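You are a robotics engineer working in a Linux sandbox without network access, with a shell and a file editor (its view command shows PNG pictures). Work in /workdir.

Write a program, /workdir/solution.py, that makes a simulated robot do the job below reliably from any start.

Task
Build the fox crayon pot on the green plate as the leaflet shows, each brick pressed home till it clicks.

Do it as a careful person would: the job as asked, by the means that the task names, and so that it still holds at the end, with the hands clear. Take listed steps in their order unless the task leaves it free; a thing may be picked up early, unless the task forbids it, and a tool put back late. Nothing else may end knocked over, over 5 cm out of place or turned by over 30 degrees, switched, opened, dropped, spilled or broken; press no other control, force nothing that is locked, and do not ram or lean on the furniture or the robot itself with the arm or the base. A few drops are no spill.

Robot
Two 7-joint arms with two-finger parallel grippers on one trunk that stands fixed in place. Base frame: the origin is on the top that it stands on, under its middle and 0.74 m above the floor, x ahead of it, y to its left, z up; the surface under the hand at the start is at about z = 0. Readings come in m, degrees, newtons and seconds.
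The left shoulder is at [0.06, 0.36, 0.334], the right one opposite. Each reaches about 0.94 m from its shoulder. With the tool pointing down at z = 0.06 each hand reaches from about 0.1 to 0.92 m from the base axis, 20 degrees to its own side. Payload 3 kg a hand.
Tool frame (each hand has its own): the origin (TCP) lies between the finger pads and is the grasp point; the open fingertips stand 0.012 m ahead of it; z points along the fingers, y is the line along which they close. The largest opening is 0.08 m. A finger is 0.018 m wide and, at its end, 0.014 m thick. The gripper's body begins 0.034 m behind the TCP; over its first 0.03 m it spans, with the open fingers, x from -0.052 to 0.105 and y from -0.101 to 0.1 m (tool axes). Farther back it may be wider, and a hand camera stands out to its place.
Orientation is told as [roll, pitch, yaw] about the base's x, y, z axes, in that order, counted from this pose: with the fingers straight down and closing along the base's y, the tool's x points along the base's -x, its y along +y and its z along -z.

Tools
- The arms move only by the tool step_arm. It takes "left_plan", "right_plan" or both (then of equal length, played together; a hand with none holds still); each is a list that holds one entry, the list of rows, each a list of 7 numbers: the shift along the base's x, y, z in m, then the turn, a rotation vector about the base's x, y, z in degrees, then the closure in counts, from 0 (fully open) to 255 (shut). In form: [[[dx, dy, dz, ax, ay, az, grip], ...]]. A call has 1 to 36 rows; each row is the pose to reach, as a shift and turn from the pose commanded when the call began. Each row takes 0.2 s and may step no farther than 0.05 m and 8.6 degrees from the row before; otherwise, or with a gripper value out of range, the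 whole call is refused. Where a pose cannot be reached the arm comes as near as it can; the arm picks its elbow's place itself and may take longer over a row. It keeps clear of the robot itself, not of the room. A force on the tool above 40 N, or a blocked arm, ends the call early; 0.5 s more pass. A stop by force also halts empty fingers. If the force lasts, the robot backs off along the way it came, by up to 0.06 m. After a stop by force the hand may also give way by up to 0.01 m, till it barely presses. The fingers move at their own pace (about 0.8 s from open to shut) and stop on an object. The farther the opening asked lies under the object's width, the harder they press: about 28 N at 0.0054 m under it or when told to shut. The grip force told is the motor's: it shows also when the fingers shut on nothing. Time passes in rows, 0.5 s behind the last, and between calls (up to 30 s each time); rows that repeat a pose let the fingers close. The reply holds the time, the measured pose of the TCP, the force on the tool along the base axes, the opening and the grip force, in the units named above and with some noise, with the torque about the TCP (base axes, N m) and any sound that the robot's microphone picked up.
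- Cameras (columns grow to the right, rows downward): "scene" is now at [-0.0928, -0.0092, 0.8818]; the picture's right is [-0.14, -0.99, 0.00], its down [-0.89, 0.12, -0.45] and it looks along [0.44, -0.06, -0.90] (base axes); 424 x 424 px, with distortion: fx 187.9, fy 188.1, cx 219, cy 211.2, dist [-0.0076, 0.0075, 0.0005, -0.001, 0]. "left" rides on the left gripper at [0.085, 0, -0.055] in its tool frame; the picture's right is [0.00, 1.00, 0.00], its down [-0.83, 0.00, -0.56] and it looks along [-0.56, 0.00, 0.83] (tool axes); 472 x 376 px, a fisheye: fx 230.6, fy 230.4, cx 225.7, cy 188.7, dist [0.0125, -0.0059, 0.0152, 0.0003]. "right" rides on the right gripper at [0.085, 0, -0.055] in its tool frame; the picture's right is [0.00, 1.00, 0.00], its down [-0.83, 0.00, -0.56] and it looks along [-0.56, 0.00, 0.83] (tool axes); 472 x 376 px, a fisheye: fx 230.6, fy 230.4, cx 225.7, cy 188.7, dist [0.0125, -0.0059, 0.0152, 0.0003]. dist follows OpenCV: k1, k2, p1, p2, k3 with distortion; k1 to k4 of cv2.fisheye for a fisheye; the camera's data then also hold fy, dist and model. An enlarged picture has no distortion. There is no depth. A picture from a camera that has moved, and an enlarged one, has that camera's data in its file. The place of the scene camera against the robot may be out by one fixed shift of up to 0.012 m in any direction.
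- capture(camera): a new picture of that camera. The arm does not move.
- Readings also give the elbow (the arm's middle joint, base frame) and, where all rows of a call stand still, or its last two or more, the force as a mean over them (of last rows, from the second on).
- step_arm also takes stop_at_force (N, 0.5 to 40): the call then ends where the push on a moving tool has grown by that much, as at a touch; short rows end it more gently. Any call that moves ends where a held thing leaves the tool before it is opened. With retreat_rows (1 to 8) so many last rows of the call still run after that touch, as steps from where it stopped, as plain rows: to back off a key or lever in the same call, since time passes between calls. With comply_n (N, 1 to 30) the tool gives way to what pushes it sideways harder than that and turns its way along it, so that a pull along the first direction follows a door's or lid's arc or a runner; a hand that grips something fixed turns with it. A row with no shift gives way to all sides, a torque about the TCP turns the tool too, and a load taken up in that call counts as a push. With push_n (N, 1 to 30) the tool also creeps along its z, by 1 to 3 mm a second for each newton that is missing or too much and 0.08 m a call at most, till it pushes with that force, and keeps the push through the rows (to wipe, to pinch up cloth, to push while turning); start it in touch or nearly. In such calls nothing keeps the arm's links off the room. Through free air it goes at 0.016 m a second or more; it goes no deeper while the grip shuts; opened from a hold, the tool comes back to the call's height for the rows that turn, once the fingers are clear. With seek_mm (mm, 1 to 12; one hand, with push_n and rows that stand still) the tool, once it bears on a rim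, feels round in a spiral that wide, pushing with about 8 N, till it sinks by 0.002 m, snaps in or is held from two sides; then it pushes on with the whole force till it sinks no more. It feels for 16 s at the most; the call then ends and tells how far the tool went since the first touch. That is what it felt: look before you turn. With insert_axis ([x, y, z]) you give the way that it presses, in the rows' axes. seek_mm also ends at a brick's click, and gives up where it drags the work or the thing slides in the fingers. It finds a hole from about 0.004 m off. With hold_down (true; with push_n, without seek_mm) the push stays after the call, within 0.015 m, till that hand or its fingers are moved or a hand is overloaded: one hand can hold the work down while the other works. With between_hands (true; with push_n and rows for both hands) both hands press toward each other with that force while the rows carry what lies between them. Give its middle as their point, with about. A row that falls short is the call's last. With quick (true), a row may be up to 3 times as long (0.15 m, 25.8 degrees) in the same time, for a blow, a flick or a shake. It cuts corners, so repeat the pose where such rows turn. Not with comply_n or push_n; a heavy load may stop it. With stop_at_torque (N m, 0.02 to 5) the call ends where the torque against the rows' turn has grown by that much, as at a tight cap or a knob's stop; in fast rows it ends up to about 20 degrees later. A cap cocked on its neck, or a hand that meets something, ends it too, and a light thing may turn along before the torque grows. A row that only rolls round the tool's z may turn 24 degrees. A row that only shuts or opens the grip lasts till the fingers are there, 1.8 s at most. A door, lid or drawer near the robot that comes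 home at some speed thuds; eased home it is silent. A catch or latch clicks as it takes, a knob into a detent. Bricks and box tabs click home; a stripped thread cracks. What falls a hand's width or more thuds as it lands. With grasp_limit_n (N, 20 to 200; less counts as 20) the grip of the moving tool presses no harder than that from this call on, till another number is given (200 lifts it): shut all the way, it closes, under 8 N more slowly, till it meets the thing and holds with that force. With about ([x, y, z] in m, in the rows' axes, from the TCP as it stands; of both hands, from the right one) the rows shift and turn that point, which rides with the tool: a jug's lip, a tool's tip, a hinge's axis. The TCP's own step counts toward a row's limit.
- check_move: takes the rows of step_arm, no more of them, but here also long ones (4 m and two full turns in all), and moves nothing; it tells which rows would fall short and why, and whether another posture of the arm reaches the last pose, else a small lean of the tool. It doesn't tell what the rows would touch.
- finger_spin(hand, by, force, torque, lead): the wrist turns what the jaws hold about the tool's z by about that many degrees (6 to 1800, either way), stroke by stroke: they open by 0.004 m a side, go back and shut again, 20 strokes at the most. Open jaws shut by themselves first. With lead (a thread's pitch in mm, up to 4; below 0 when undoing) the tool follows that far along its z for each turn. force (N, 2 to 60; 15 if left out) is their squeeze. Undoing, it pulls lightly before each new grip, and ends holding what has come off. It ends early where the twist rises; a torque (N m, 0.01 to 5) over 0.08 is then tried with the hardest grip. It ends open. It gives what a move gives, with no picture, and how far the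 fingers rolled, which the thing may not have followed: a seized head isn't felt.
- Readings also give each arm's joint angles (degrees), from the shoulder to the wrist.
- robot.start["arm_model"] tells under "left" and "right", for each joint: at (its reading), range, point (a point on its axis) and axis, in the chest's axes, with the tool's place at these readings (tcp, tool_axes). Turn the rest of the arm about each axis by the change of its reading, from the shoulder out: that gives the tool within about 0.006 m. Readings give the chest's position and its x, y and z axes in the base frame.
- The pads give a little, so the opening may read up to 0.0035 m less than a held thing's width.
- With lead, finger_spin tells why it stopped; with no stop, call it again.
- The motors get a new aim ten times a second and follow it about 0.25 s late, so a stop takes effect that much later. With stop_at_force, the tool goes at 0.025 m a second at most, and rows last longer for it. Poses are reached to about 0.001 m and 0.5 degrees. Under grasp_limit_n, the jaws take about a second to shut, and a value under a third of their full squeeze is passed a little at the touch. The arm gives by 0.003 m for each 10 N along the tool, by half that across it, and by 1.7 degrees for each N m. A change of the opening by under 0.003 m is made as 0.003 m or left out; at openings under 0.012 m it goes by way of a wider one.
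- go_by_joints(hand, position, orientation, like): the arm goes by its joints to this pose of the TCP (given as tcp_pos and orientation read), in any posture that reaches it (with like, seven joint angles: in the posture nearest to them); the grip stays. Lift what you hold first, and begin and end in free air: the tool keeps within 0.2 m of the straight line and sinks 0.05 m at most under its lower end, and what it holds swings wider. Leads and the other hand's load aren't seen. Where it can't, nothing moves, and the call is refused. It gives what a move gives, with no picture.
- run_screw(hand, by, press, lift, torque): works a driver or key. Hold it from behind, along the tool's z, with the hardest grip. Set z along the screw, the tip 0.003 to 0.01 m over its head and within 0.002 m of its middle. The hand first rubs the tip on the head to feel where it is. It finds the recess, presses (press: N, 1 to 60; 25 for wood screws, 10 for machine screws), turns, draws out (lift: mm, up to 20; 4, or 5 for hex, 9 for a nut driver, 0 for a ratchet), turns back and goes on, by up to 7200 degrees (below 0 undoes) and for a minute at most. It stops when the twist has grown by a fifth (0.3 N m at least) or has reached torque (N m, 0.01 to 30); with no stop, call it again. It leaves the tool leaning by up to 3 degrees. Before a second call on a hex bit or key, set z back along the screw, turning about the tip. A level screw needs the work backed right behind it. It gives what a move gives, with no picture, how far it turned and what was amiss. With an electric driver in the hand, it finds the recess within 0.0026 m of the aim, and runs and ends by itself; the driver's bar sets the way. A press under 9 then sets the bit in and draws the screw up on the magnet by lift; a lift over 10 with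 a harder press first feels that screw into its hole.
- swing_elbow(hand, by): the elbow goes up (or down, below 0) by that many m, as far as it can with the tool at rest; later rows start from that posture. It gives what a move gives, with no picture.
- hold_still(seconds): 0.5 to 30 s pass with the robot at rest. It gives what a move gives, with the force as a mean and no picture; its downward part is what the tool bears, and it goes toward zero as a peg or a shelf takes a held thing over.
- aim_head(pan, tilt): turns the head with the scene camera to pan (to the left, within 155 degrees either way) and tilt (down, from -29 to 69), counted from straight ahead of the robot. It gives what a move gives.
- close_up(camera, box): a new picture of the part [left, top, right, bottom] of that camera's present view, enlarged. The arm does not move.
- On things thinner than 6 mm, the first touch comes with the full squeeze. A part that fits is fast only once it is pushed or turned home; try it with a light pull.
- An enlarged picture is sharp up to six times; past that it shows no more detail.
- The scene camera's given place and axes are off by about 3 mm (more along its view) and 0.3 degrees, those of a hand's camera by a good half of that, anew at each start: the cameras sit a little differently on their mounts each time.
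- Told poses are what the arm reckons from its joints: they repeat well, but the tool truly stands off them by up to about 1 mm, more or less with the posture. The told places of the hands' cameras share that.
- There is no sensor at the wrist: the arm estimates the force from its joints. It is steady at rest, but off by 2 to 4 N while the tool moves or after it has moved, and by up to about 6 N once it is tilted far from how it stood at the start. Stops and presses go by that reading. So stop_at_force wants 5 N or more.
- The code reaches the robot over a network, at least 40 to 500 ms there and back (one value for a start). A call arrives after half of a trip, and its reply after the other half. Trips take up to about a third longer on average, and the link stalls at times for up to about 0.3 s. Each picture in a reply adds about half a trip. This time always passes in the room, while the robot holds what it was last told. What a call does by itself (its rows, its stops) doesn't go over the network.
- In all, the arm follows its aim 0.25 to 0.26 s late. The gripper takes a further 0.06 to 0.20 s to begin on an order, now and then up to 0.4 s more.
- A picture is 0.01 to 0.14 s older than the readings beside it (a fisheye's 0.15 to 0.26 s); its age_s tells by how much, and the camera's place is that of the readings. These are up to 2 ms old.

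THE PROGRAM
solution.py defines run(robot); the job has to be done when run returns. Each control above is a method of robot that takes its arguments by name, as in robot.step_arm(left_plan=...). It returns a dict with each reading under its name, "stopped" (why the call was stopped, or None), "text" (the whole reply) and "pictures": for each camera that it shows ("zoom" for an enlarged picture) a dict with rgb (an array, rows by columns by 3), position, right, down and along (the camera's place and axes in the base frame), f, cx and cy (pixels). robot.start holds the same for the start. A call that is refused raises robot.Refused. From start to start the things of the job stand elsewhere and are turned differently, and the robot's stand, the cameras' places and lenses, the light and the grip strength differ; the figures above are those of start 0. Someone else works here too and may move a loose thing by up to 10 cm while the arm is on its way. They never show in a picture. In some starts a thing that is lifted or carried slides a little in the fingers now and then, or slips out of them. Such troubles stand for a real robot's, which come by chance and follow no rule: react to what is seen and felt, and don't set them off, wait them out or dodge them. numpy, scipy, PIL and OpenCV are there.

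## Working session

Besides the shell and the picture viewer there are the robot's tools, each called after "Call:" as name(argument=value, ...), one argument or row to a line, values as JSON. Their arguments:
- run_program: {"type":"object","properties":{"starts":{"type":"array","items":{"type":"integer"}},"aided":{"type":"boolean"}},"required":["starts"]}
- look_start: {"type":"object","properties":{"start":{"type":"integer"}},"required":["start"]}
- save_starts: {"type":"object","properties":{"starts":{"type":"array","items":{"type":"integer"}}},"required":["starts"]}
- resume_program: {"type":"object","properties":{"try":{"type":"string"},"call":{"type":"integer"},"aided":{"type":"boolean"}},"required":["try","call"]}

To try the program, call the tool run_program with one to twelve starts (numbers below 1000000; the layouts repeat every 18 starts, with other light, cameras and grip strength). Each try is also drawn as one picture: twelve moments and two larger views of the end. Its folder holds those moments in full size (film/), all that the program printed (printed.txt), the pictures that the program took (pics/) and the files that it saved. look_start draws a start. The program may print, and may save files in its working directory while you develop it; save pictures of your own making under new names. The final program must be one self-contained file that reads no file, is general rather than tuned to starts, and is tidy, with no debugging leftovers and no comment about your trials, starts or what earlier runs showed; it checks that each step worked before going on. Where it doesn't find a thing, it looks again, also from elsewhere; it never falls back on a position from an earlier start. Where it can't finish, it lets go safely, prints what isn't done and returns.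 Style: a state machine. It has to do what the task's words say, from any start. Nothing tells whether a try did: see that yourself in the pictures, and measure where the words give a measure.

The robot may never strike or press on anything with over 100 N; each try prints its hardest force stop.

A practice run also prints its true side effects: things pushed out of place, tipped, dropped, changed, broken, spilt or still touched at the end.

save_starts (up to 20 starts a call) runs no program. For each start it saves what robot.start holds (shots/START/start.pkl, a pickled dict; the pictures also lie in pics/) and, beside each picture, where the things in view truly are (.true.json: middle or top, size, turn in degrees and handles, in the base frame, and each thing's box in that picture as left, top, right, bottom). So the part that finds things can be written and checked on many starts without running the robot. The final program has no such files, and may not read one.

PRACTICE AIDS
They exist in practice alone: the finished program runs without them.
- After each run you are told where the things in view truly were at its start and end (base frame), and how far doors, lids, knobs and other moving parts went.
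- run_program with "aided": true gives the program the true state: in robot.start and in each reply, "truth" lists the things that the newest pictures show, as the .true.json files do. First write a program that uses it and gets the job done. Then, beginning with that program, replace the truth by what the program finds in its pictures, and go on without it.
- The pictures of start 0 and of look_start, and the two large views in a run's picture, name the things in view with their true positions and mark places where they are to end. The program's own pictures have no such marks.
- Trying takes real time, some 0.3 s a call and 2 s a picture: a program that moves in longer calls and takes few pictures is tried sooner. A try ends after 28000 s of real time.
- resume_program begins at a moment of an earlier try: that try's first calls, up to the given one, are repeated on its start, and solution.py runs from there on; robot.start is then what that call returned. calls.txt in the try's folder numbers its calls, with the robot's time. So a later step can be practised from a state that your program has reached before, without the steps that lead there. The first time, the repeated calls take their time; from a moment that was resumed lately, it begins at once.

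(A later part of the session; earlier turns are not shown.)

View /workdir/runs/038_start28/002_leaflet.jpg

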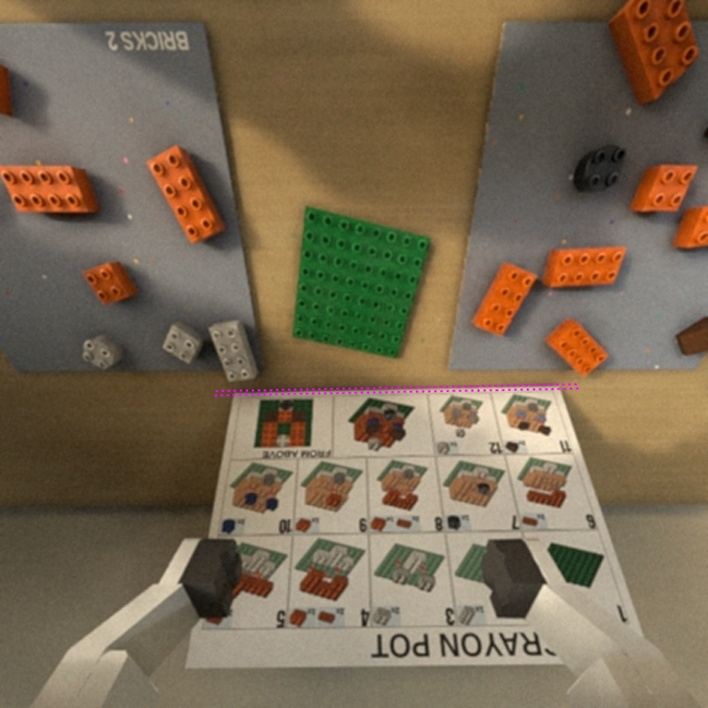

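```bash
cd /workdir/dev; ls; wc -l p*.py; cat mk.sh
```

```text
an.sh
b1.py
b10.py
b11.py
b12.py
b13.py
b14.py
b15.py
b2.py
b3.py
b4.py
b5.py
b6.py
b7.py
b8.py
b9.py
bak
e1.py
e2.py
e3.py
e4.py
e5.py
e6.py
ed.py
exp_alias.py
exp_drop.py
exp_hold.py
exp_plate.py
exp_reach.py
exp_touch.py
layouts.pkl
lib0.py
mk.sh
mont.py
p1_geometry.py
p2_fit.py
p3_find.py
p4_arm.py
p5_plan.py
p6_job.py
sab.sh
t.py
x1.py
x2.py
x3.py
x4.py
xlib.py
   281 p1_geometry.py
   217 p2_fit.py
   348 p3_find.py
   218 p4_arm.py
   357 p5_plan.py
   646 p6_job.py
  2067 total
#!/bin/bash
# mk.sh [exp.py] : all parts + xlib (+ experiment);  mk.sh final : tidy program
cd /workdir/dev
if [ "$1" = final ]; then cat p[1-9]_*.py | grep -v '#DBG$' > ../solution.py; else cat p[1-9]_*.py xlib.py $1 > ../solution.py; fi
python3 -m py_compile ../solution.py && wc -l ../solution.py
```

```bash
cd /workdir/dev; cat p5_plan.py
```

```text
# ---------------------------------------------------------------- planning holds

ENTERED = 0.003
APPROACH = 0.036
RELEASE_GAP = 0.0025


class Hold:
    """A way to hold a brick: the tool's pose in the brick's axes, and the width between the pads (less some play)."""

    def __init__(self, tool, width, cost, builds, play=0.0):
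        self.tool, self.width, self.cost, self.builds, self.play = tool, width, cost, builds, play


def tips_at(point, yaw, lean):
    """The tool's pose that has the fingertips reach down to a point."""
    return tool_pose(point + 0.009 * abs(np.sin(np.radians(lean))) * UP, yaw, lean) @ pose((0, 0, -FINGERTIP))


@cache
def upright_holds(kind):
    """The holds for a kind of brick. Those that only serve to move it about are not marked as building."""
    found = []
    leans = ((0, 0), (15, 1.5), (-15, 2.5), (25, 2), (-25, 5), (34, 3), (-32, 6), (43, 4))
    for yaw, (lean, lean_cost) in product(range(0, 360, 45 if kind == "round" else 90), leans):
        along = rotation([0, 0, yaw])[:, 0]
        lengthwise = yaw % 180 == 90
        width = 2 * SHAPES[kind].half[0 if lengthwise else 1]
        if kind == "slope":
            spots = [] if lengthwise else [np.array([x, 0, 0]) for x in (-0.005, -0.01)]
        else:
            offsets = {"round": (0.0045,), "square": (0.007,), "long": (0.007,) if lengthwise else (0.013, 0.022)}[kind]
            spots = [along * offset for offset in sorted([0, *offsets, *-np.array(offsets)])]
        for spot in spots:
            cost = lean_cost + 100 * np.linalg.norm(spot) + (2 if width > 3 * PITCH else 0)
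            found.append(Hold(tips_at(spot + (BRICK_H - 0.011) * UP, yaw, lean), width, cost, abs(lean) <= 15))
            found.append(Hold(tips_at(spot + (BRICK_H - 0.006) * UP, yaw, lean), width, cost + 2, False))
            if yaw % 90 and not lean:
                found.append(Hold(tips_at(spot + (BRICK_H - 0.0007) * UP, yaw, lean), width, cost + 2, True))
        on_studs = (BRICK_H + 0.0007) * UP
        if kind == "slope" and lengthwise:
            for offset in (0, -0.007, 0.007):
                on_lip = tips_at(along * offset + 0.0025 * UP, yaw, lean)
                found.append(Hold(on_lip, width, lean_cost + 4 + 100 * abs(offset), False))
            found.append(Hold(tips_at(on_studs - [PITCH / 2, 0, 0], yaw, lean), 2 * STUD_R, lean_cost + 8, False))
        if kind == "square" or kind == "long" and not lengthwise:
            found.append(Hold(tips_at(on_studs, yaw, lean), PITCH + 2 * STUD_R, lean_cost + 8, False))
    return found


@cache
def askew_holds(kind):
    """Last resorts for a brick at the foot of an arm, where the hand must lean far and cannot choose its heading."""
    x, y = SHAPES[kind].half
    found = []
    for yaw, lean in product(range(0, 360, 15), (43, 55)):
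        skew = 0.0 if kind == "round" else np.radians(abs(wrap(yaw, 90 if kind == "square" else 180)))
        if skew < np.radians(20 if kind == "slope" else 50):
            width = 2 * min(y * np.cos(skew) + x * np.sin(skew), y / np.cos(skew) + 0.009 * np.tan(skew))
            spot = SHAPES[kind].studs.mean(0) - 0.006 * UP
            found.append(Hold(tips_at(spot, yaw, lean), width, 12 + 4 * skew, False, play=width - 2 * y))
    return found


def way_down(shape, tool_in_brick, width):
    """(cost, tool's pose over the origin) for setting a held brick down as nearly upright as the hand allows."""
    held = np.linalg.inv(tool_in_brick)
    ways = []
    for tool in [tool_in_brick] + [tool_pose((0, 0, 0), 0, lean) for lean in range(-35, 56, 5)]:
        frame = tool @ held
        tool = moved(tool, (*-apply(frame, BRICK_H / 2 * UP)[:2], MAT_H + 0.001 - shape.lowest(frame)))
        drop = max(0.0, -headroom(tool, width + 0.012, MAT_H))
        if drop < 0.01:
            ways.append((tilt_of(frame) / 10 + 400 * drop, moved(tool, drop * UP)))
    return min(ways, key=lambda way: way[0])


def pinches(brick):
    """(axis, width, point between the pads, cost), in the brick's axes, for each way to pinch it by two faces."""
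    x, y = brick.shape.half
    found = [(UP, BRICK_H + STUD_H, np.array([-PITCH / 2 * (brick.kind == "slope"), 0, (BRICK_H + STUD_H) / 2]), 2)]
    if brick.kind == "round":
        level = unit(np.cross(brick.frame[2, :3], UP))
        return found + [(rotation(turn * UP) @ level, 2 * x, height * UP, 100 * abs(height - BRICK_H / 2))
                        for turn, height in product((0, 45, 90, 135), (0.004, BRICK_H / 2, BRICK_H - 0.004))]
    for side, along, height in product((0, 1), (0, -1, 1), (0.004, BRICK_H / 2, BRICK_H - 0.004)):
        axis, width = np.eye(3)[side], 2 * (x, y)[side]
        point = along * np.array([x - 0.006, y - 0.006, 0]) * (1 - axis) + height * UP
        rise = brick.frame[2, :3] @ (point - BRICK_H / 2 * UP)
        on_roof = brick.kind == "slope" and height > SLOPE_LIP and (side == 0 or point[0] > 0)
        if rise > -0.003 and not on_roof:
            cost = 100 * np.linalg.norm(point - BRICK_H / 2 * UP) + 1.5 * (brick.kind == "long" and side)
            found.append((axis, width, point, cost))
    return found


def turning_holds(brick):
    """Holds for a fallen brick: the fingers close about level and lean about that line."""
    found = []
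    for (axis, width, point, cost), sense in product(pinches(brick), (1, -1)):
        x, y, z = sense * brick.frame[:3, :3] @ axis
        yaw, incline = np.degrees([np.arctan2(-x, y), np.arcsin(np.clip(z, -1, 1))])
        rolls = (incline, incline - 15, incline + 15)
        for roll, lean, back in product(rolls, (-32, -25, -15, 0, 15, 25, 34, 43, 50), (4, 9, 13)):
            if abs(roll) < 30:
                turn = rotation(yaw * UP) @ rotation([roll, 0, 0]) @ rotation([0, lean, 0]) @ TOOL_DOWN
                tool = pose(point, turn=brick.frame[:3, :3].T @ turn) @ pose((0, 0, -back / 1000))
                found.append(Hold(tool, width, cost + 1 + abs(lean) / 25 + abs(roll - incline) / 5 + back / 8, False))
    return found


def holds(brick):
    tilt = tilt_of(brick.frame)
    upright = upright_holds(brick.kind) + askew_holds(brick.kind) if tilt < 35 else []
    return upright + (turning_holds(brick) if tilt > 16 else [])


def room(tool, closed, opened, points):
    """How far the nearest of the points is from the hand, whose parts count as reaching back without end."""
    local = apply(np.linalg.inv(tool), points)
    local = local[(np.abs(local[:, :2]) < 0.125).all(1) & (local[:, 2] < 0.03)]
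    least = 0.018
    for low, high in finger_boxes(closed, opened) + HAND_BODY + [HAND_CAMERA]:
        near = local[local[:, 2] < high[2] + least]
        sideways = np.maximum(low[:2] - near[:, :2], near[:, :2] - high[:2]).max(1)
        least = np.maximum(sideways, near[:, 2] - high[2]).min(initial=least)
    return least


def headroom(tool, opening, ground):
    """How far the hand could sink before the fingertips near the ground at the brick, or the rest of it the mats."""
    fingers = corners_of(finger_boxes(opening, opening))
    return min(apply(tool, fingers)[:, 2].min() - ground - 0.002, apply(tool, HAND_CORNERS)[:, 2].min() - MAT_H - 0.002)


def strain(arm, tool):
    """What a pose costs the arm: more towards the ends of its reach and its wrist's range, and endless past them."""
    stretch, winding = arm.stretch(tool), abs(arm.winding(tool))
    bases = arm.shoulder[:2] * [[1, 1], [1, -1]]
    hand_to_base = np.linalg.norm(apply(tool, HAND_CORNERS)[:, None, :2] - bases, axis=2).min()
    wrist_to_other = np.linalg.norm(arm.gap_to_other(tool))
    if not 0.178 < stretch < 0.68 or winding > 145 or hand_to_base < 0.095 or wrist_to_other < 0.22:
        return np.inf
    return (60 * max(0.0, 0.225 - stretch) + 15 * max(0.0, stretch - 0.55) + 20 * max(0.0, 0.3 - wrist_to_other)
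            + 120 * max(0.0, 0.125 - hand_to_base) + 4 * (hand_to_base < 0.107)
            + max(0.0, winding - 100) / 25 + winding / 400)


def side_step(index):
    """The level shift (plate's axes) that keeps a brick clear of its neighbours on its way down."""
    slot = MODEL[index]
    shift = np.zeros(3)
    for other in MODEL[:index]:
        between = slot.frame[:3, 3] - other.frame[:3, 3]
        sizes = sum(np.abs(each.frame[:2, :2]) @ SHAPES[each.kind].half for each in (slot, other))
        gaps = np.abs(between[:2]) - sizes
        if abs(between[2]) < 0.001 and gaps.max() < 0.002:
            shift[:2] += np.sign(between[:2]) * (gaps > -0.002)
    return 0.0013 * np.sign(shift)


class Plan:
    """Which arm takes which brick how, and whether it goes on to the model or is only set down elsewhere."""

    def __init__(self, arm, brick, hold, opening, builds):
        self.arm, self.brick, self.hold, self.opening, self.builds = arm, brick, hold, opening, builds

    @property
    def tool(self):
        return self.brick.frame @ self.hold.tool

    def is_like(self, other):
        return (self.arm is other.arm and np.linalg.norm((self.tool - other.tool)[:3, 3]) < 0.009
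                and np.linalg.norm(turn_between(self.tool, other.tool)) < 7)


class Scene:
    """What is known of the table: the work on the plate, the leaflet and the loose bricks."""

    def __init__(self):
        self.work = self.leaflet = None
        self.count = 0
        self.bricks = []
        self.flat_spots = []
        self.middle_y = None

    @property
    def slot(self):
        return MODEL[self.count]

    @property
    def shape(self):
        return work_shape(self.count)

    @property
    def top(self):
        return self.shape.studs[:, 2].max() + STUD_H

    def left_to_do(self):
        if self.count == len(MODEL):
            return "the last look, and taking the hands clear"
        return f"{self.slot.name}, and the {len(MODEL) - self.count - 1} bricks after it"

    def suits(self, brick):
        return (brick.colour, brick.kind) == (self.slot.colour, self.slot.kind)

    def lacks(self, colour, kind):
        """Whether fewer such bricks are known than the rest of the model takes."""
        have, need = (sum((each.colour, each.kind) == (colour, kind) for each in things)
                      for things in (self.bricks, MODEL[self.count:]))
        return have < need

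    def on_table(self, places):
        """Which places lie on the part of the table where a brick can be."""
        x, y = places[:, 0], places[:, 1]
        return (x > 0.02) & (x < 0.72) & (np.abs(y - self.middle_y) < 0.72) & ~self.leaflet.covers(places)

    def all_bricks(self):
        """(shape, pose) of each brick, built in or loose."""
        return ([(SHAPES[slot.kind], self.work @ slot.frame) for slot in MODEL[:self.count]]
                + [(brick.shape, brick.frame) for brick in self.bricks])

    def over_plate(self, places, margin):
        return np.abs(apply(np.linalg.inv(self.work), places)[..., :2]).max(-1) < 4 * PITCH + margin

    def plate_has_moved(self, view):
        """Whether the picture shows much green where the plate is not thought to be."""
        return sum((self.on_table(patch) & ~self.over_plate(patch, 0.012)).sum() for patch in green_patches(view)) > 150

    def put_work(self, frame):
        """Takes the work to stand elsewhere, and forgets the bricks in it that passed for loose ones."""
        self.work = frame
        solids = self.shape.solids_at(frame)
        self.bricks = [brick for brick in self.bricks if not inside_solids(brick.middle[None], solids)[0]]

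    def things(self, place, reach):
        """(shape, pose) of the work and the loose bricks that lie within reach of a place."""
        things = [(self.shape, self.work)] if self.over_plate(place, reach) else []
        return things + [(brick.shape, brick.frame) for brick in self.bricks
                         if np.linalg.norm(brick.middle - place) < reach + 0.03]

    def obstacles(self, place, without=()):
        """Points on everything within a hand's breadth of the place."""
        points = np.vstack([apply(self.work, self.shape.skin), self.leaflet.skin]
                           + [apply(brick.frame, brick.shape.skin) for brick in self.bricks if brick not in without])
        return points[np.linalg.norm(points[:, :2] - place[:2], axis=1) < 0.2]

    def aloft(self, arm, tool, height):
        """The nearest pose at this height in which the hand can turn freely."""
        tool = arm.clear_of_other(arm.unfolded(raised(tool, height)))
        return self.leaflet.backed_off(tool) if self.leaflet else tool

    def climb(self, arm, tool, height):
        """Poses that lead from a pose, straight up at first, to this height."""
        high = self.aloft(arm, tool, height)
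        straight = np.linalg.norm(high[:2, 3] - tool[:2, 3]) < 0.001
        return [high] if straight else [raised(tool, min(height, 0.062)), high]

    def route(self, arm, target, height, *beyond):
        """Poses up, across at this height and down to the target; None unless the hand can go there and beyond."""
        for detour in ([], [tool_pose((0.38, 0.15 * arm.sign, max(height, 0.14)), 0)]):
            poses = self.climb(arm, arm.aim, height) + detour + self.climb(arm, target, height)[::-1] + [target]
            if arm.reaches(*poses, *beyond):
                return poses
        return None

    def wrist_is_clear(self, arm, tool):
        """Whether the wrist, which a leaning hand brings low, keeps off the table, the work and the leaflet."""
        if tool[2, 2] < -0.94:
            return True
        joints = np.array([apply(tool, (0, 0, -0.16)), apply(tool, (0, 0, -0.24)), arm.wrist(tool)])
        points = np.vstack([apply(self.work, self.shape.studs), self.leaflet.skin[::3]])
        return joints[:, 2].min() > 0.1 and np.linalg.norm(joints[:, None] - points, axis=2).min() > 0.075

    def pick_opening(self, brick, hold, points):
        """The widest opening that has room on the way down to the brick, with what its narrowness costs, or None."""
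        tool = brick.frame @ hold.tool
        ground = min(brick.shape.lowest(brick.frame), MAT_H + 0.002)
        lifts = (0,) if tool[2, 2] < -0.995 else (0, 0.012, 0.024)
        widest = None
        for gap, least, cost in ((0.003, 0.0015, 2.5), (0.0045, 0.003, 1), (0.006, 0.004, 0.4), (0.008, 0.005, 0)):
            opening = min(hold.width + 2 * gap, FULL_OPENING)
            cramped = (room(moved(tool, lift * UP), hold.width, opening, points) < least for lift in lifts)
            if headroom(tool, opening, ground) < 0 or any(cramped):
                break
            widest = opening, cost
        return widest

    def seating(self, arm, tool_in_brick, width, least, without=()):
        """(cost, slot's pose on the plate, whether the hand has room to press) for the best way round, or None."""
        points = self.obstacles(apply(self.work, self.slot.frame[:3, 3]), without)
        ways = []
        for turn in SYMMETRY[self.slot.kind]:
            seat = self.slot.frame @ pose(yaw=turn)
            tool = self.work @ seat @ tool_in_brick
            cost = strain(arm, tool)
            for lift, extra in ((0.0, 0), (ENTERED - 0.0005, 4)):
                if cost < np.inf and room(moved(tool, lift * UP), width, width + 2 * RELEASE_GAP, points) > least:
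                    ways.append((cost + extra, seat, lift == 0))
                    break
        return min(ways, key=lambda way: way[0], default=None)

    def plans(self, arms, bricks, builds, surcharge):
        """Plans with room for the hand, the cheapest first."""
        queue, seatings = [], {}
        offered = {brick: [hold for hold in holds(brick) if hold.builds or not builds] for brick in bricks}
        for brick, arm in product(bricks, arms):
            extra = surcharge(arm, brick) + 3 * np.linalg.norm(brick.middle - self.work[:3, 3])
            for hold in offered[brick]:
                cost = hold.cost + extra + strain(arm, brick.frame @ hold.tool)
                if cost < np.inf and self.wrist_is_clear(arm, brick.frame @ hold.tool):
                    queue.append((cost, arm, brick, hold))
        points = {brick: self.obstacles(brick.middle, [brick]) for brick in bricks}
        ready = []
        for cost, arm, brick, hold in sorted(queue, key=lambda entry: entry[0]):
            while ready and ready[0][0] <= cost:
                yield ready.pop(0)[1]
            if builds and (arm, hold) not in seatings:
                seatings[arm, hold] = self.seating(arm, hold.tool, hold.width, 0.0013, bricks)
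            opening = (not builds or seatings[arm, hold]) and self.pick_opening(brick, hold, points[brick])
            if opening:
                onward = seatings[arm, hold] if builds else way_down(brick.shape, hold.tool, hold.width)
                ready.append((cost + opening[1] + onward[0], Plan(arm, brick, hold, opening[0], builds)))
                ready.sort(key=lambda entry: entry[0])
        yield from (plan for _, plan in ready)

    def can_build_from(self, arms, brick, frame):
        """Whether the brick could with ease go straight on to the model if it lay in this pose."""
        plans = self.plans(arms, [Brick(brick.kind, frame, brick.score, brick.shares)], True, lambda *_: 0)
        return any(strain(plan.arm, plan.tool) < 1.5 for plan in islice(plans, 3))

    def free_spots(self, arm, brick, tool_in_brick, width):
        """Tool poses that set the held brick down in the open, the best first."""
        others = [other.middle for other in self.bricks if other is not brick]
        grid = [np.array([x, y, MAT_H]) for x in np.arange(0.16, 0.45, 0.02) for y in np.arange(-0.45, 0.46, 0.02)]
        lowered = way_down(brick.shape, tool_in_brick, width)[1]
        ranked = []
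        for index, place in enumerate(self.flat_spots + grid):
            from_work = place[:2] - self.work[:2, 3]
            nearest = np.linalg.norm(np.array(others + [[9, 9, 9]])[:, :2] - place[:2], axis=1).min()
            reach, heading = arm.bearing(place)
            if (nearest < 0.07 or np.linalg.norm(from_work) < 0.125 or not 0.31 < reach < 0.68
                    or self.leaflet.covers(place + [0.09, 0, 0])):
                continue
            flat = index < len(self.flat_spots) or abs(from_work[1]) < 0.045
            cost = (2 * (not flat) + 40 * max(0.0, 0.11 - nearest) + 30 * max(0.0, 0.18 - np.linalg.norm(from_work))
                    + 6 * np.linalg.norm(place - arm.aim[:3, 3]) + 3 * (np.linalg.norm(place - brick.middle) < 0.04))
            ranked.append((cost, place, heading))
        for _, place, heading in sorted(ranked, key=lambda entry: entry[0])[:40]:
            points = self.obstacles(place, [brick])
            for turn in (45, 0, 90, -45, -75, 120):
                tool = pose(place * [1, 1, 0], heading + arm.sign * (turn - 45) - tool_yaw(lowered)) @ lowered
                if (strain(arm, tool) < 2 and self.wrist_is_clear(arm, tool)
                        and room(tool, width, width + 0.012, points) > 0.004):
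                    yield tool
```

```bash
cd /workdir/dev; cat p6_job.py
```

```text
# ---------------------------------------------------------------- the job

CARRYING_PACE = 0.024


class Trouble(Exception):
    """The job cannot go on; the text says why."""


class Job:
    """The state machine: each state is a method that returns the next one, or None at the end."""

    def __init__(self, robot):
        readings = dict(robot.start)
        self.arms = [Arm(robot, side, readings) for side in ("left", "right")]
        self.scene = Scene()
        self.tries = Counter()
        self.fresh = []
        self.plan = self.held = self.seat = None
        self.barred = []
        self.lost = None

    # ---- moving and looking

    def attempt(self, what, most):
        """Counts a try at something for the present brick and tells how many went before."""
        self.tries[self.scene.count, what] += 1
        if self.tries[self.scene.count, what] > most:
            raise Trouble(f"{what} did not work in {most} tries")
        return self.tries[self.scene.count, what] - 1

    def rise(self, height, pace=0.04):
        """Takes the hand straight up. An arm wound up too far for that levels the hand, or changes its posture."""
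        arm, scene = self.arm, self.scene
        if arm.move(*scene.climb(arm, arm.aim, height), pace=pace) or arm.readings["stopped"]:
            return not arm.readings["stopped"]
        level = scene.aloft(arm, tool_pose(arm.aim[:3, 3], tool_yaw(arm.aim)), max(height, 0.24))
        log("   WOUND UP", arm.reading("joint angles"))  #DBG
        return arm.reaches(level) and arm.move(level, pace=pace) or arm.move_by_joints(level)

    def go(self, target, height=None, pace=0.04):
        """Takes the hand across at this height, or else well over the work, to the target; False if it cannot."""
        arm, scene = self.arm, self.scene
        height = height or max(scene.top + 0.03, 0.1)
        route = scene.route(arm, target, height)
        if route is None and self.rise(max(height, 0.2), pace) and arm.straighten():
            route = scene.route(arm, target, height)
        return route is not None and arm.move(*route, pace=pace)

    def go_high(self, target):
        """Takes the hand to a pose well up in the air, or as near to it as there is room, and rests the arm there."""
        arm, height = self.arm, target[2, 3]
        return self.go(self.scene.aloft(arm, target, height), min(height, 0.24)) and arm.straighten()

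    def park(self):
        """Takes the hand out of the other's way, but no farther out than the mats reach."""
        arm, middle = self.arm, self.scene.middle_y
        y = 0.4 * arm.sign if middle is None else np.clip(middle + 0.53 * arm.sign, -0.55, 0.55)
        rest = tool_pose((0.38, y, 0.4), 0)
        if not (self.rise(0.26) and arm.move_by_joints(rest) or self.go_high(rest) or arm.move_by_joints(rest)):
            raise Trouble(f"the {arm.side} arm cannot get out of the way")

    def use(self, arm):
        if arm is not self.arm:
            self.park()
            self.arm = arm

    def look_down_on(self, place, height, radius, toward=None):
        """A picture from about straight above a place; one close to an arm's base is taken by that arm."""
        for arm in self.arms:
            if arm.bearing(place)[0] < 0.3 and self.held is None:
                self.use(arm)
        reach, heading = self.arm.bearing(place)
        ahead = np.interp(reach, (0.2, 0.36, 0.6, 0.8), (0.07, 0.03, 0.03, -0.06))
        lean = np.interp(reach, (0.2, 0.36), (35, 0))
        for yaw, ahead, lean in ((heading, ahead, lean), (heading, ahead + 0.04 * np.sign(0.5 - reach), lean),
                                 (0, 0.12, 35)):
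            if self.go_high(tool_pose(apply(pose((*place[:2], height), yaw), (ahead, 0, 0)), yaw, lean)):
                break
        return self.arm.look_at(place if toward is None else toward, radius)

    def find_work(self, view):
        """Finds the plate, with what stands on it, anywhere in the picture."""
        scene = self.scene
        wanted = -90 if scene.work is None else yaw_of(scene.work)
        roughs = [pose(rough[:3, 3], wanted + wrap(yaw_of(rough) - wanted, 90) + quarter)
                  for rough in find_plate(view) for quarter in ((0, 90, 180, 270) if scene.count else (0,))]
        fits = [locate_work(view, scene.shape, rough, 0.024, (-5, -2.5, 0, 2.5, 5), enough=0) for rough in roughs]
        if not fits:
            return False
        frame, score = locate_work(view, scene.shape, max(fits, key=lambda pair: pair[1])[0], 0.004)
        log("find_work", ps(frame), [round(f[1], 2) for f in fits]); save("work", view, [(scene.shape, frame)])  #DBG
        if score > 0.5:
            scene.put_work(frame)
        return score > 0.5

    def note_bricks(self, view, centre, reach):
        """Brings the loose bricks round a place up to date from a picture; returns those that it shows."""
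        scene = self.scene
        shadow = cv2.convexHull(view.project(apply(scene.work, scene.shape.body_edges[:, :3])).astype(np.float32))

        def open_to_view(points):
            pixels = view.project(points)
            clear = np.array([cv2.pointPolygonTest(shadow, tuple(pixel), False) < 0 for pixel in pixels], bool)
            clear &= ~behind_solids(points, view.eye, view.screens)
            return clear & view.inside(pixels, 8) & scene.on_table(points)

        def near(brick):
            return np.abs(brick.middle[:2] - centre[:2]).max() < reach

        found = [brick for brick in find_bricks(view, open_to_view) if near(brick)]
        if scene.over_plate(centre, reach):
            view.screens += scene.shape.solids_at(scene.work)
        for known in [brick for brick in scene.bricks if near(brick)]:
            same = next((brick for brick in found if overlap(brick, known)), None)
            same = same or fit_brick(view, known.kind, known.frame)
            if same.kind == known.kind and same.score > 0.55:
                same.shares += known.shares
                found.append(same)
            if same in found or open_to_view(apply(known.frame, known.shape.studs)).all():
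                scene.bricks.remove(known)
        found = best_apart(found)
        scene.bricks = best_apart(scene.bricks + found)
        return [brick for brick in found if brick in scene.bricks]

    def close_view(self, place):
        """A close picture of a place with what is known there marked off, and the solids of that."""
        view = self.arm.look_at(place, 0.07)
        things = self.scene.things(place, 0.07)
        for thing in things:
            discount(view, *thing)
        solids = [planes for shape, frame in things for planes in shape.solids_at(frame)]
        view.screens += solids
        return view, solids

    def suspects(self, view, colour, kind, anyhow):
        """(brick, eye that saw it) wherever such a brick seems to lie on any of its faces, or else anyhow."""
        scene = self.scene
        centre = view.on_plane(view.size / 2, BRICK_H)
        if scene.over_plate(centre, 0.05):
            frame, score = locate_work(view, scene.shape, scene.work, 0.012, (-4, 0, 4), enough=0.6)
            scene.work = frame if score > 0.55 else scene.work
        for thing in scene.things(centre, 0.2):
            discount(view, *thing)
        dump("odd", view, scene, colour, kind)  #DBG
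        patches, crowds = (list(spots[scene.on_table(spots) & ~behind_solids(spots, view.eye, self.arm.solids())
                                      & (np.linalg.norm(spots - view.eye, axis=1) < 0.42)])
                           for spots in odd_spots(view, colour, scene.all_bricks()))
        spots = patches[:1] + crowds[:1] + patches[1:3] + crowds[1:2]
        spots = [spot for index, spot in enumerate(spots)
                 if all(np.linalg.norm(spot - other) > 0.012 for other in spots[:index])]
        save("odd", view, [], np.reshape(spots, (-1, 3)))  #DBG
        found = []
        for tilted, spot in product((False, True)[:1 + anyhow], spots):
            view, solids = self.close_view(spot)
            highest = scene.top + 0.001 if scene.over_plate(spot, 0.04) else 0
            grounds = [MAT_H / 2, *np.arange(PLATE_H + STUD_H, highest, BRICK_H)]
            turns = Rotation.random(6000 // len(grounds)).as_matrix() if tilted else resting_turns(kind)
            bricks = fit_fallen(view, colour, kind, spot, grounds, turns, solids)
            found += [(brick, view.eye) for brick in bricks]
            save("fallen", view, [(b.shape, b.frame) for b in bricks[:1]]); dump("fallen", view, scene, colour, kind, spot)  #DBG
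            if any(brick.score > 0.75 for brick in bricks):
                break
        return sorted(found, key=lambda pair: -pair[0].score)[:6]

    def confirmed(self, suspects):
        """The suspects that a picture from the hand's present place, elsewhere, bears out."""
        for brick, eye in suspects:
            if np.linalg.norm(eye - (self.arm.pose @ self.arm.camera)[:3, 3]) > 0.04:
                view, solids = self.close_view(brick.middle)
                if confirm(brick, eye, view) and rests(brick.shape, brick.frame, solids):
                    yield brick
                save("confirm", view, [(brick.shape, brick.frame)]); dump("confirm", view, self.scene, brick.colour, brick.kind, brick.middle)  #DBG

    def way_to_free_spot(self):
        """Poses that take the held brick to a free spot, if possible one that it can be built from, or None."""
        arm, scene, brick, grip = self.arm, self.scene, self.plan.brick, np.linalg.inv(self.held)
        height = max(scene.top + 0.012, 0.042) + (0.04 if tilt_of(brick.frame) > 16 else grip[2, 3])
        spots = list(islice(scene.free_spots(arm, brick, grip, self.plan.hold.width), 60))
        handy = (spot for spot in spots
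                 if scene.suits(brick) and scene.can_build_from(self.arms, brick, spot @ self.held))
        for spot in chain(handy, spots):
            route = scene.route(arm, moved(spot, APPROACH * UP), height, spot)
            if route:
                return route + [spot]
        return None

    def holding(self):
        return -0.004 - self.plan.hold.play < self.arm.opening - self.plan.hold.width < 0.002

    def measure(self, guess, held, radius=0.052):
        """Finds the brick near a guess, and the work, in one picture: its pose or None, and whether the work showed."""
        scene, shape = self.scene, SHAPES[self.scene.slot.kind]
        target = apply(scene.work, scene.slot.frame[:3, 3])
        middle = apply(guess, BRICK_H / 2 * UP)
        view = self.arm.look_at((middle + target) / 2, radius + 0.35 * np.linalg.norm(middle - target))
        hand = view.screens
        view.screens = hand + scene.shape.solids_at(scene.work)
        frame, score = locate(view, shape, guess, 0.003, enough=0.8)
        if score < 0.7 and held:
            across = self.arm.pose[:3, 1]
            slid = [locate(view, shape, moved(guess, -drop * UP, turn * across), 0.008, slack=LOOSE, enough=0)
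                    for drop, turn in product((0, 0.004), (0, -8, 8, -18, 18))]
            frame, _ = max(slid + [(frame, score)], key=lambda pair: pair[1])
            frame, score = locate(view, shape, frame, 0.002, slack=LOOSE)
        view.screens = hand + shape.solids_at(frame) + [
            moved_planes(frame, box_planes(stud - [0.004, 0.004, 0], stud + 0.004)) for stud in shape.studs]
        work, work_score = locate_work(view, scene.shape, scene.work, 0.005)
        log("   measure %.2f %.2f" % (score, work_score), "rel", ps(np.linalg.inv(work @ self.seat) @ frame), "held", ps(np.linalg.inv(self.arm.pose @ pose(turn=TOOL_DOWN)) @ frame), "work", ps(work))  #DBG
        save("m%02d" % scene.count, view, [(scene.shape, work), (shape, frame)])  #DBG
        if work_score > 0.55:
            scene.work = work
        if score > 0.6 and held:
            self.held = np.linalg.inv(self.arm.pose) @ frame
        return frame if score > 0.6 else None, work_score > 0.55

    def offset(self, frame):
        """How far a brick is off its seat: sideways, upward (both m) and in angle (degrees)."""
        error = np.linalg.inv(self.scene.work @ self.seat) @ frame
        return np.hypot(*error[:2, 3]), error[2, 3], np.linalg.norm(turn_between(pose(), error))

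    def on_studs(self, frame):
        sideways, upward, angle = self.offset(frame)
        return sideways < 0.0015 and upward < STUD_H - 0.0004 and angle < 3.5

    def over_seat(self, lift, aside=False):
        """The tool's pose that holds the brick so far over its seat."""
        shift = lift * UP + (side_step(self.scene.count) if aside else 0)
        return self.scene.work @ pose(shift) @ self.seat @ np.linalg.inv(self.held)

    def hover(self):
        return self.over_seat(max(self.scene.top + 0.01, 0.042) - self.seat[2, 3], aside=True)

    def clicked(self):
        """Whether the brick has clicked, and nothing has popped off since."""
        return self.arm.snaps[-1:] == ["click"]

    def push_home(self, home):
        """Presses down past the tool's pose at which the brick is home, harder if need be, and eases off again."""
        for depth in (0.0065, 0.0095):
            depths = (0.2 * depth, 0.5 * depth, 0.8 * depth, depth, depth, depth, 0.0042, 0.002, 0.002)
            way_in = self.arm.path(self.arm.aim, [home], 0.004)[:-1]
            self.arm.step(way_in + [moved(home, -each * UP) for each in depths])
            if self.clicked():
                return

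    def let_go(self, gap):
        """Opens the fingers a little and draws them straight up."""
        self.arm.set_fingers(min(self.plan.hold.width + 2 * gap, FULL_OPENING))
        self.held = None
        self.arm.move(moved(self.arm.aim, 0.03 * UP), pace=0.01)

    # ---- states: getting to know the table

    def start(self):
        for arm in self.arms:
            self.arm = arm
            arm.move(raised(arm.aim, 0.33))
            self.park()
        return self.find_plate_and_leaflet

    def find_plate_and_leaflet(self):
        scene = self.scene
        for y in (0.05, -0.1, 0.2):
            self.use(self.arms[int(y < 0)])
            self.go_high(tool_pose((0.38, y, 0.3), 0))
            roughs = find_plate(self.arm.look_at(np.array([0.34, y, 0]), 0.26))
            if roughs and self.find_work(self.arm.look_at(np.mean(roughs, 0)[:3, 3], 0.12)):
                break
        else:
            raise Trouble("the green plate was not found")
        scene.middle_y = scene.work[1, 3]
        for x in (0.38, 0.33, 0.43):
            self.go_high(tool_pose((x, scene.work[1, 3], 0.34), 0))
            view = self.arm.look_at(scene.work[:3, 3] + [0.14, 0, 0], 0.36)
            scene.leaflet = find_leaflet(view, scene.work)
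            if scene.leaflet:
                log("leaflet", ps(scene.leaflet.frame), scene.leaflet.half_width); save("leaflet", view, [], scene.leaflet.skin[:120])  #DBG
                return self.calibrate
        raise Trouble("the leaflet was not found")
< truncated lines 284-350 >
...ue), (wanted, False), (in_the_way, False)):
            plans = scene.plans(self.arms, bricks, builds, surcharge)
            for plan in islice((plan for plan in plans if not any(map(plan.is_like, self.barred))), 50):
                self.plan = plan
                if plan.brick not in self.fresh:
                    return self.inspect
                self.use(plan.arm)
                if scene.route(plan.arm, moved(plan.tool, APPROACH * UP), 0.1, plan.tool):
                    return self.grasp
                self.barred.append(plan)
        self.barred = []
        return self.survey

    def inspect(self):
        """Looks at the chosen brick and its neighbours, as they may have been moved."""
        self.attempt("looking at the brick", 30)
        brick = self.plan.brick
        if all(arm.bearing(brick.middle)[0] >= 0.3 for arm in self.arms):
            self.use(self.plan.arm)
        view = self.look_down_on(brick.middle, 0.16, 0.115)
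        if self.scene.plate_has_moved(view) and not self.tries[self.scene.count, "finding the plate"]:
            log("   PLATE MOVED"); save("green", view, [])  #DBG
            return self.look_for_work
        self.fresh += self.note_bricks(view, brick.middle, 0.075)
        if brick in self.scene.bricks:
            self.scene.bricks.remove(brick)
        self.lost = brick
        log("inspect", [(b.colour, b.kind, ps(b.frame), round(b.score, 2)) for b in self.fresh if overlap(b, brick)]); save("i%02d" % self.scene.count, view, [(b.shape, b.frame) for b in self.scene.bricks])  #DBG
        return self.choose if any(overlap(brick, other) for other in self.fresh) else self.seek

    def seek(self):
        """Looks for a brick that has gone from its place or from the fingers, round about there, till it is found."""
        scene, lost = self.scene, self.lost
        again = self.attempt("finding a lost brick", 10)
        place = lost.middle * [1, 1, 0] + BRICK_H * UP
        suspects = []
        for shift in 0.09 * np.array([(0, 0, 0), (0, 1, 0), (-1, 0, 0), (0, -1, 0), (1, 0, 0), (0, 0, 0)]):
            if not scene.lacks(lost.colour, lost.kind):
                break
            shift = rotation(45 * again * UP) @ shift
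            view = self.look_down_on(place + shift, 0.22, 0.15, toward=place + shift / 2)
            save("lost", view, [])  #DBG
            self.note_bricks(view, place + shift / 2, 0.115)
            if scene.lacks(lost.colour, lost.kind):
                scene.bricks += sorted(self.confirmed(suspects), key=lambda brick: -brick.score)[:1]
                if not scene.lacks(lost.colour, lost.kind): log("FOUND", lost.colour, lost.kind, ps(scene.bricks[-1].frame), "tilt %.0f" % tilt_of(scene.bricks[-1].frame))  #DBG
            if scene.lacks(lost.colour, lost.kind):
                suspects = self.suspects(view, lost.colour, lost.kind, anyhow=True)
        for brick, turn in product(filter(scene.suits, scene.bricks), SYMMETRY[scene.slot.kind]):
            self.seat = scene.slot.frame @ pose(yaw=turn)
            sideways, upward, angle = self.offset(brick.frame)
            if sideways < 0.0015 and upward < STUD_H + 0.003 and angle < 4:
                scene.bricks.remove(brick)
                self.plan.brick = brick
                self.look_down_on(brick.middle, scene.top + 0.05, 0.1)
                return self.verify
        return self.choose

    def grasp(self):
        self.attempt("gripping the brick", 14)
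        arm, plan, brick = self.arm, self.plan, self.plan.brick
        self.fresh = []
        log("grasp", arm.side, "builds" if plan.builds else "MOVES", brick.colour, brick.kind, "hold", ps(plan.hold.tool @ pose(turn=TOOL_DOWN)), "w %.1f open %.1f" % (plan.hold.width * 1e3, plan.opening * 1e3), "stretch %.3f wind %.0f" % (arm.stretch(plan.tool), arm.winding(plan.tool)))  #DBG
        arm.aim_fingers(plan.opening)
        if not self.go(moved(plan.tool, APPROACH * UP)):
            self.barred.append(plan)
            return self.choose
        if (arm.pose @ arm.camera)[2, 3] > brick.middle[2] + 0.06:
            view = arm.look_at(brick.middle, 0.05)
            view.screens += [planes for shape, frame in self.scene.things(brick.middle, 0.07)
                             if frame is not brick.frame for planes in shape.solids_at(frame)]
            frame, score = locate_loose(view, brick.shape, brick.frame, 0.004, (-4, 0, 4))
            log("   close", ps(frame), "%.2f" % score, np.round((frame - brick.frame)[:3, 3] * 1000, 1)); save("g%02d" % self.scene.count, view, [(brick.shape, frame)])  #DBG
            if score < 0.6:
                self.barred.append(plan)
                return self.choose
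            brick.frame = frame
            brick.shares.append(colour_shares(view, brick.shape, frame))
            if plan.builds and not self.scene.suits(brick):
                return self.choose
        if tilt_of(brick.frame) < 2.5:
            brick.frame = pose(brick.frame[:3, 3], yaw_of(brick.frame))
        above = moved(plan.tool, (APPROACH - 0.006) * UP)
        if arm.reaches(plan.tool) and arm.move(above, plan.tool, pace=0.01, stop_at_force=12):
            arm.set_fingers(0)
            if self.holding():
                self.held = np.linalg.inv(plan.hold.tool)
                self.scene.bricks.remove(brick)
                if tilt_of(brick.frame) == 0 and brick.frame[2, 3] < MAT_H + 0.003 and brick.frame[0, 3] > 0.15:
                    self.scene.flat_spots.append(np.array([*brick.frame[:2, 3], MAT_H]))
                return self.carry if plan.builds else self.set_down
            arm.set_fingers(plan.opening)
        self.barred.append(plan)
        arm.move(raised(arm.aim, plan.tool[2, 3] + APPROACH), pace=0.02)
        return self.choose

    def set_down(self):
        """Puts the held brick down upright in the open, to be taken again from there."""
        arm, scene, brick = self.arm, self.scene, self.plan.brick
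        way = self.way_to_free_spot() or self.rise(0.2, CARRYING_PACE) and arm.straighten() and self.way_to_free_spot()
        if not self.holding():
            return self.slipped
        if not way:
            raise Trouble("there is no free place to put a brick down")
        *route, spot = way
        log("set_down", ps(spot @ self.held))  #DBG
        if arm.move(*route, pace=CARRYING_PACE):
            arm.move(spot, pace=0.01, stop_at_force=10)
        if not self.holding():
            return self.slipped
        if arm.pose[2, 3] > spot[2, 3] + 0.012:
            self.attempt("putting the brick down", 6)
            scene.flat_spots = []
            return self.set_down
        brick.frame = arm.pose @ self.held
        self.let_go(0.006)
        if tilt_of(brick.frame) > 16:
            self.lost = brick
            return self.seek
        scene.bricks.append(brick)
        return self.choose

    def slipped(self):
        """The brick has left the fingers: the hand rises, and it is sought from there."""
        self.lost = self.plan.brick
        self.lost.frame = self.arm.pose @ self.held
        log("LOST", ps(self.lost.frame))  #DBG
        self.held = None
        self.arm.move(moved(self.arm.aim, 0.03 * UP))
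        self.arm.set_fingers(FULL_OPENING)
        return self.seek

    # ---- states: building

    def carry(self):
        """Takes the brick to just over the work, and sees there how it sits in the fingers and where the work is."""
        arm, scene = self.arm, self.scene
        self.attempt("carrying the brick to the plate", 20)
        way = scene.seating(arm, np.linalg.inv(self.held), self.plan.hold.width, 0.0003)
        if way is None:
            return self.set_down
        self.seat = way[1]
        hover = self.hover()
        arrived = self.go(hover, hover[2, 3], CARRYING_PACE)
        if not self.holding():
            return self.slipped
        if not arrived:
            self.barred.append(self.plan)
            return self.set_down
        frame, work_shows = self.measure(arm.pose @ self.held, held=True, radius=0.052 if scene.count else 0.1)
        if not work_shows:
            return self.look_for_work
        if frame is None:
            return self.set_down
        way = scene.seating(arm, np.linalg.inv(self.held), self.plan.hold.width, 0.0003)
        return self.enter if way is not None and np.allclose(way[1], self.seat) else self.carry

    def look_for_work(self):
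        """The plate is not where it was: it is sought from higher up."""
        self.attempt("finding the plate", 6)
        place = self.scene.work[:3, 3]
        for shift in ((0, 0, 0), (0, 0.06, 0), (-0.05, -0.06, 0)):
            roughs = find_plate(self.look_down_on(place + shift, 0.28, 0.22))
            if roughs and self.find_work(self.look_down_on(np.mean(roughs, 0)[:3, 3], 0.26, 0.13)):
                return self.carry if self.held is not None else self.choose
        raise Trouble("the plate was not found again")

    def enter(self):
        """Lowers the brick to just over its studs, aims anew and sets it on them."""
        arm = self.arm
        self.attempt("setting the brick on its studs", 16)
        arm.snaps.clear()
        low = self.over_seat(STUD_H + 0.0035, aside=True)
        if not arm.move(raised(low, arm.aim[2, 3] - 0.003), low, pace=0.005, stop_at_force=12) or not self.holding():
            return self.back_off
        frame, work_shows = self.measure(arm.pose @ self.held, held=True)
        if frame is None or not work_shows or self.offset(frame)[0] > 0.004 or self.offset(frame)[2] > 4:
            return self.back_off
        arm.step([self.over_seat(lift) for lift in (0.0075, 0.0075, 0.0052, 0.0029, 0.0005, 0.0005, 0.0005)])
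        if self.clicked():
            return self.press
        if not self.holding():
            return self.back_off
        frame, work_shows = self.measure(arm.pose @ self.held, held=True)
        return self.press if frame is not None and work_shows and self.on_studs(frame) else self.back_off

    def back_off(self):
        """Lifts the brick off the work. Should the work come along, the brick sits on its studs after all."""
        arm, scene = self.arm, self.scene
        log("   BACK OFF")  #DBG
        if not self.holding():
            return self.slipped
        low, work = arm.pose, scene.work
        arm.move(moved(low, 0.008 * UP), pace=0.003)
        scene.work = moved(work, 0.004 * UP)
        frame, work_shows = self.measure(arm.pose @ self.held, held=True)
        hangs = frame is not None and work_shows and self.offset(frame)[1] < STUD_H + 0.001
        astray = hangs and self.offset(frame)[0] > PITCH / 2
        scene.work = work
        if hangs:
            arm.move(low, pace=0.003)
            if astray:
                self.let_go(RELEASE_GAP)
                raise Trouble("a brick has caught on the wrong studs")
            self.measure(arm.pose @ self.held, held=True)
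            return self.press
        arm.move(raised(arm.aim, self.hover()[2, 3]), pace=0.01)
        return self.carry if self.holding() else self.slipped

    def press(self):
        """Presses the brick home while it is held, if the fingers have room for that, and lets it go."""
        arm = self.arm
        way = self.scene.seating(arm, np.linalg.inv(self.held), self.plan.hold.width, 0.0003)
        if way is not None and way[2] and not self.clicked():
            self.push_home(self.over_seat(0))
        self.let_go(RELEASE_GAP)
        return self.verify

    def verify(self):
        """The brick must have clicked and lie flush on its seat. One that rides on the studs is taken anew."""
        scene = self.scene
        clicked = self.clicked()
        frame, work_shows = self.measure(scene.work @ self.seat @ pose((0 if clicked else ENTERED) * UP), held=False)
        if frame is None or not work_shows:
            log("   UNSEEN")  #DBG
            if not clicked:
                self.lost = self.plan.brick
                self.lost.frame = scene.work @ self.seat
                return self.seek
        else:
            sideways, upward, angle = self.offset(frame)
            if sideways > 0.002 or upward > STUD_H - 0.0005 and not clicked:
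                self.plan.brick.frame = frame
                scene.bricks.append(self.plan.brick)
                return self.choose
            flush = upward < 0.0008 and angle < 2
            if not flush or not (clicked or self.tries[scene.count, "pressing the brick home"] > 1):
                return self.tamp
        log("DONE", scene.slot.name, "clicked" if clicked else "SILENT", self.arm.readings["clock"])  #DBG
        scene.count += 1
        self.barred = []
        self.arm.snaps.clear()
        return self.choose

    def tamp(self):
        """Presses the brick home with the shut fingertips on its studs."""
        arm, scene = self.arm, self.scene
        self.attempt("pressing the brick home", 5)
        seat = scene.work @ self.seat
        spot = apply(seat, self.plan.brick.shape.studs.mean(0) * [0.5, 1, 1] + (STUD_H + FINGERTIP) * UP)
        home = tool_pose(spot, tool_yaw(arm.aim))
        arm.aim_fingers(0)
        arm.move(raised(home, arm.aim[2, 3] + 0.004))
        arm.move(moved(home, (ENTERED + 0.003) * UP), pace=0.01)
        arm.snaps.clear()
        self.push_home(home)
        arm.move(moved(home, 0.012 * UP), pace=0.01)
        arm.aim_fingers(0.05)
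        arm.move(moved(home, 0.02 * UP))
        return self.verify

    # ---- states: ending

    def finish(self):
        scene = self.scene
        view = self.look_down_on(scene.work[:3, 3] + 0.04 * UP, 0.22, 0.11)
        frame, score = locate_work(view, scene.shape, scene.work, 0.006)
        log("finish", ps(frame), score); save("finish", view, [(scene.shape, frame)])  #DBG
        self.park()
        print("The fox crayon pot is built." if score > 0.55 else "All bricks are on, but the pot does not look right.")

    def give_up(self):
        """Puts what is held down in the open, or failing that where the hand is, and takes the hands clear."""
        arm = self.arm
        if self.held is not None:
            with suppress(Trouble):
                self.set_down()
        if self.held is not None and self.holding():
            gap = self.plan.brick.shape.lowest(arm.aim @ self.held)
            arm.move(moved(arm.aim, -gap * UP), pace=0.01, stop_at_force=8)
            self.let_go(0.006)
        self.park()


def run(robot):
    job = Job(robot)
    state, errors = job.start, 0
    while state:
        log(">", state.__name__, "%.0fs" % (time.time() - T0))  #DBG
        try:
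            state, errors = state(), 0
        except Exception as error:
            import traceback; log("ERROR", traceback.format_exc())  #DBG
            errors += 1
            if isinstance(error, Trouble) or errors > 2:
                print(f"Stopped: {error}. Not done: {job.scene.left_to_do()}.")
                state, errors = None if state == job.give_up else job.give_up, 0
```

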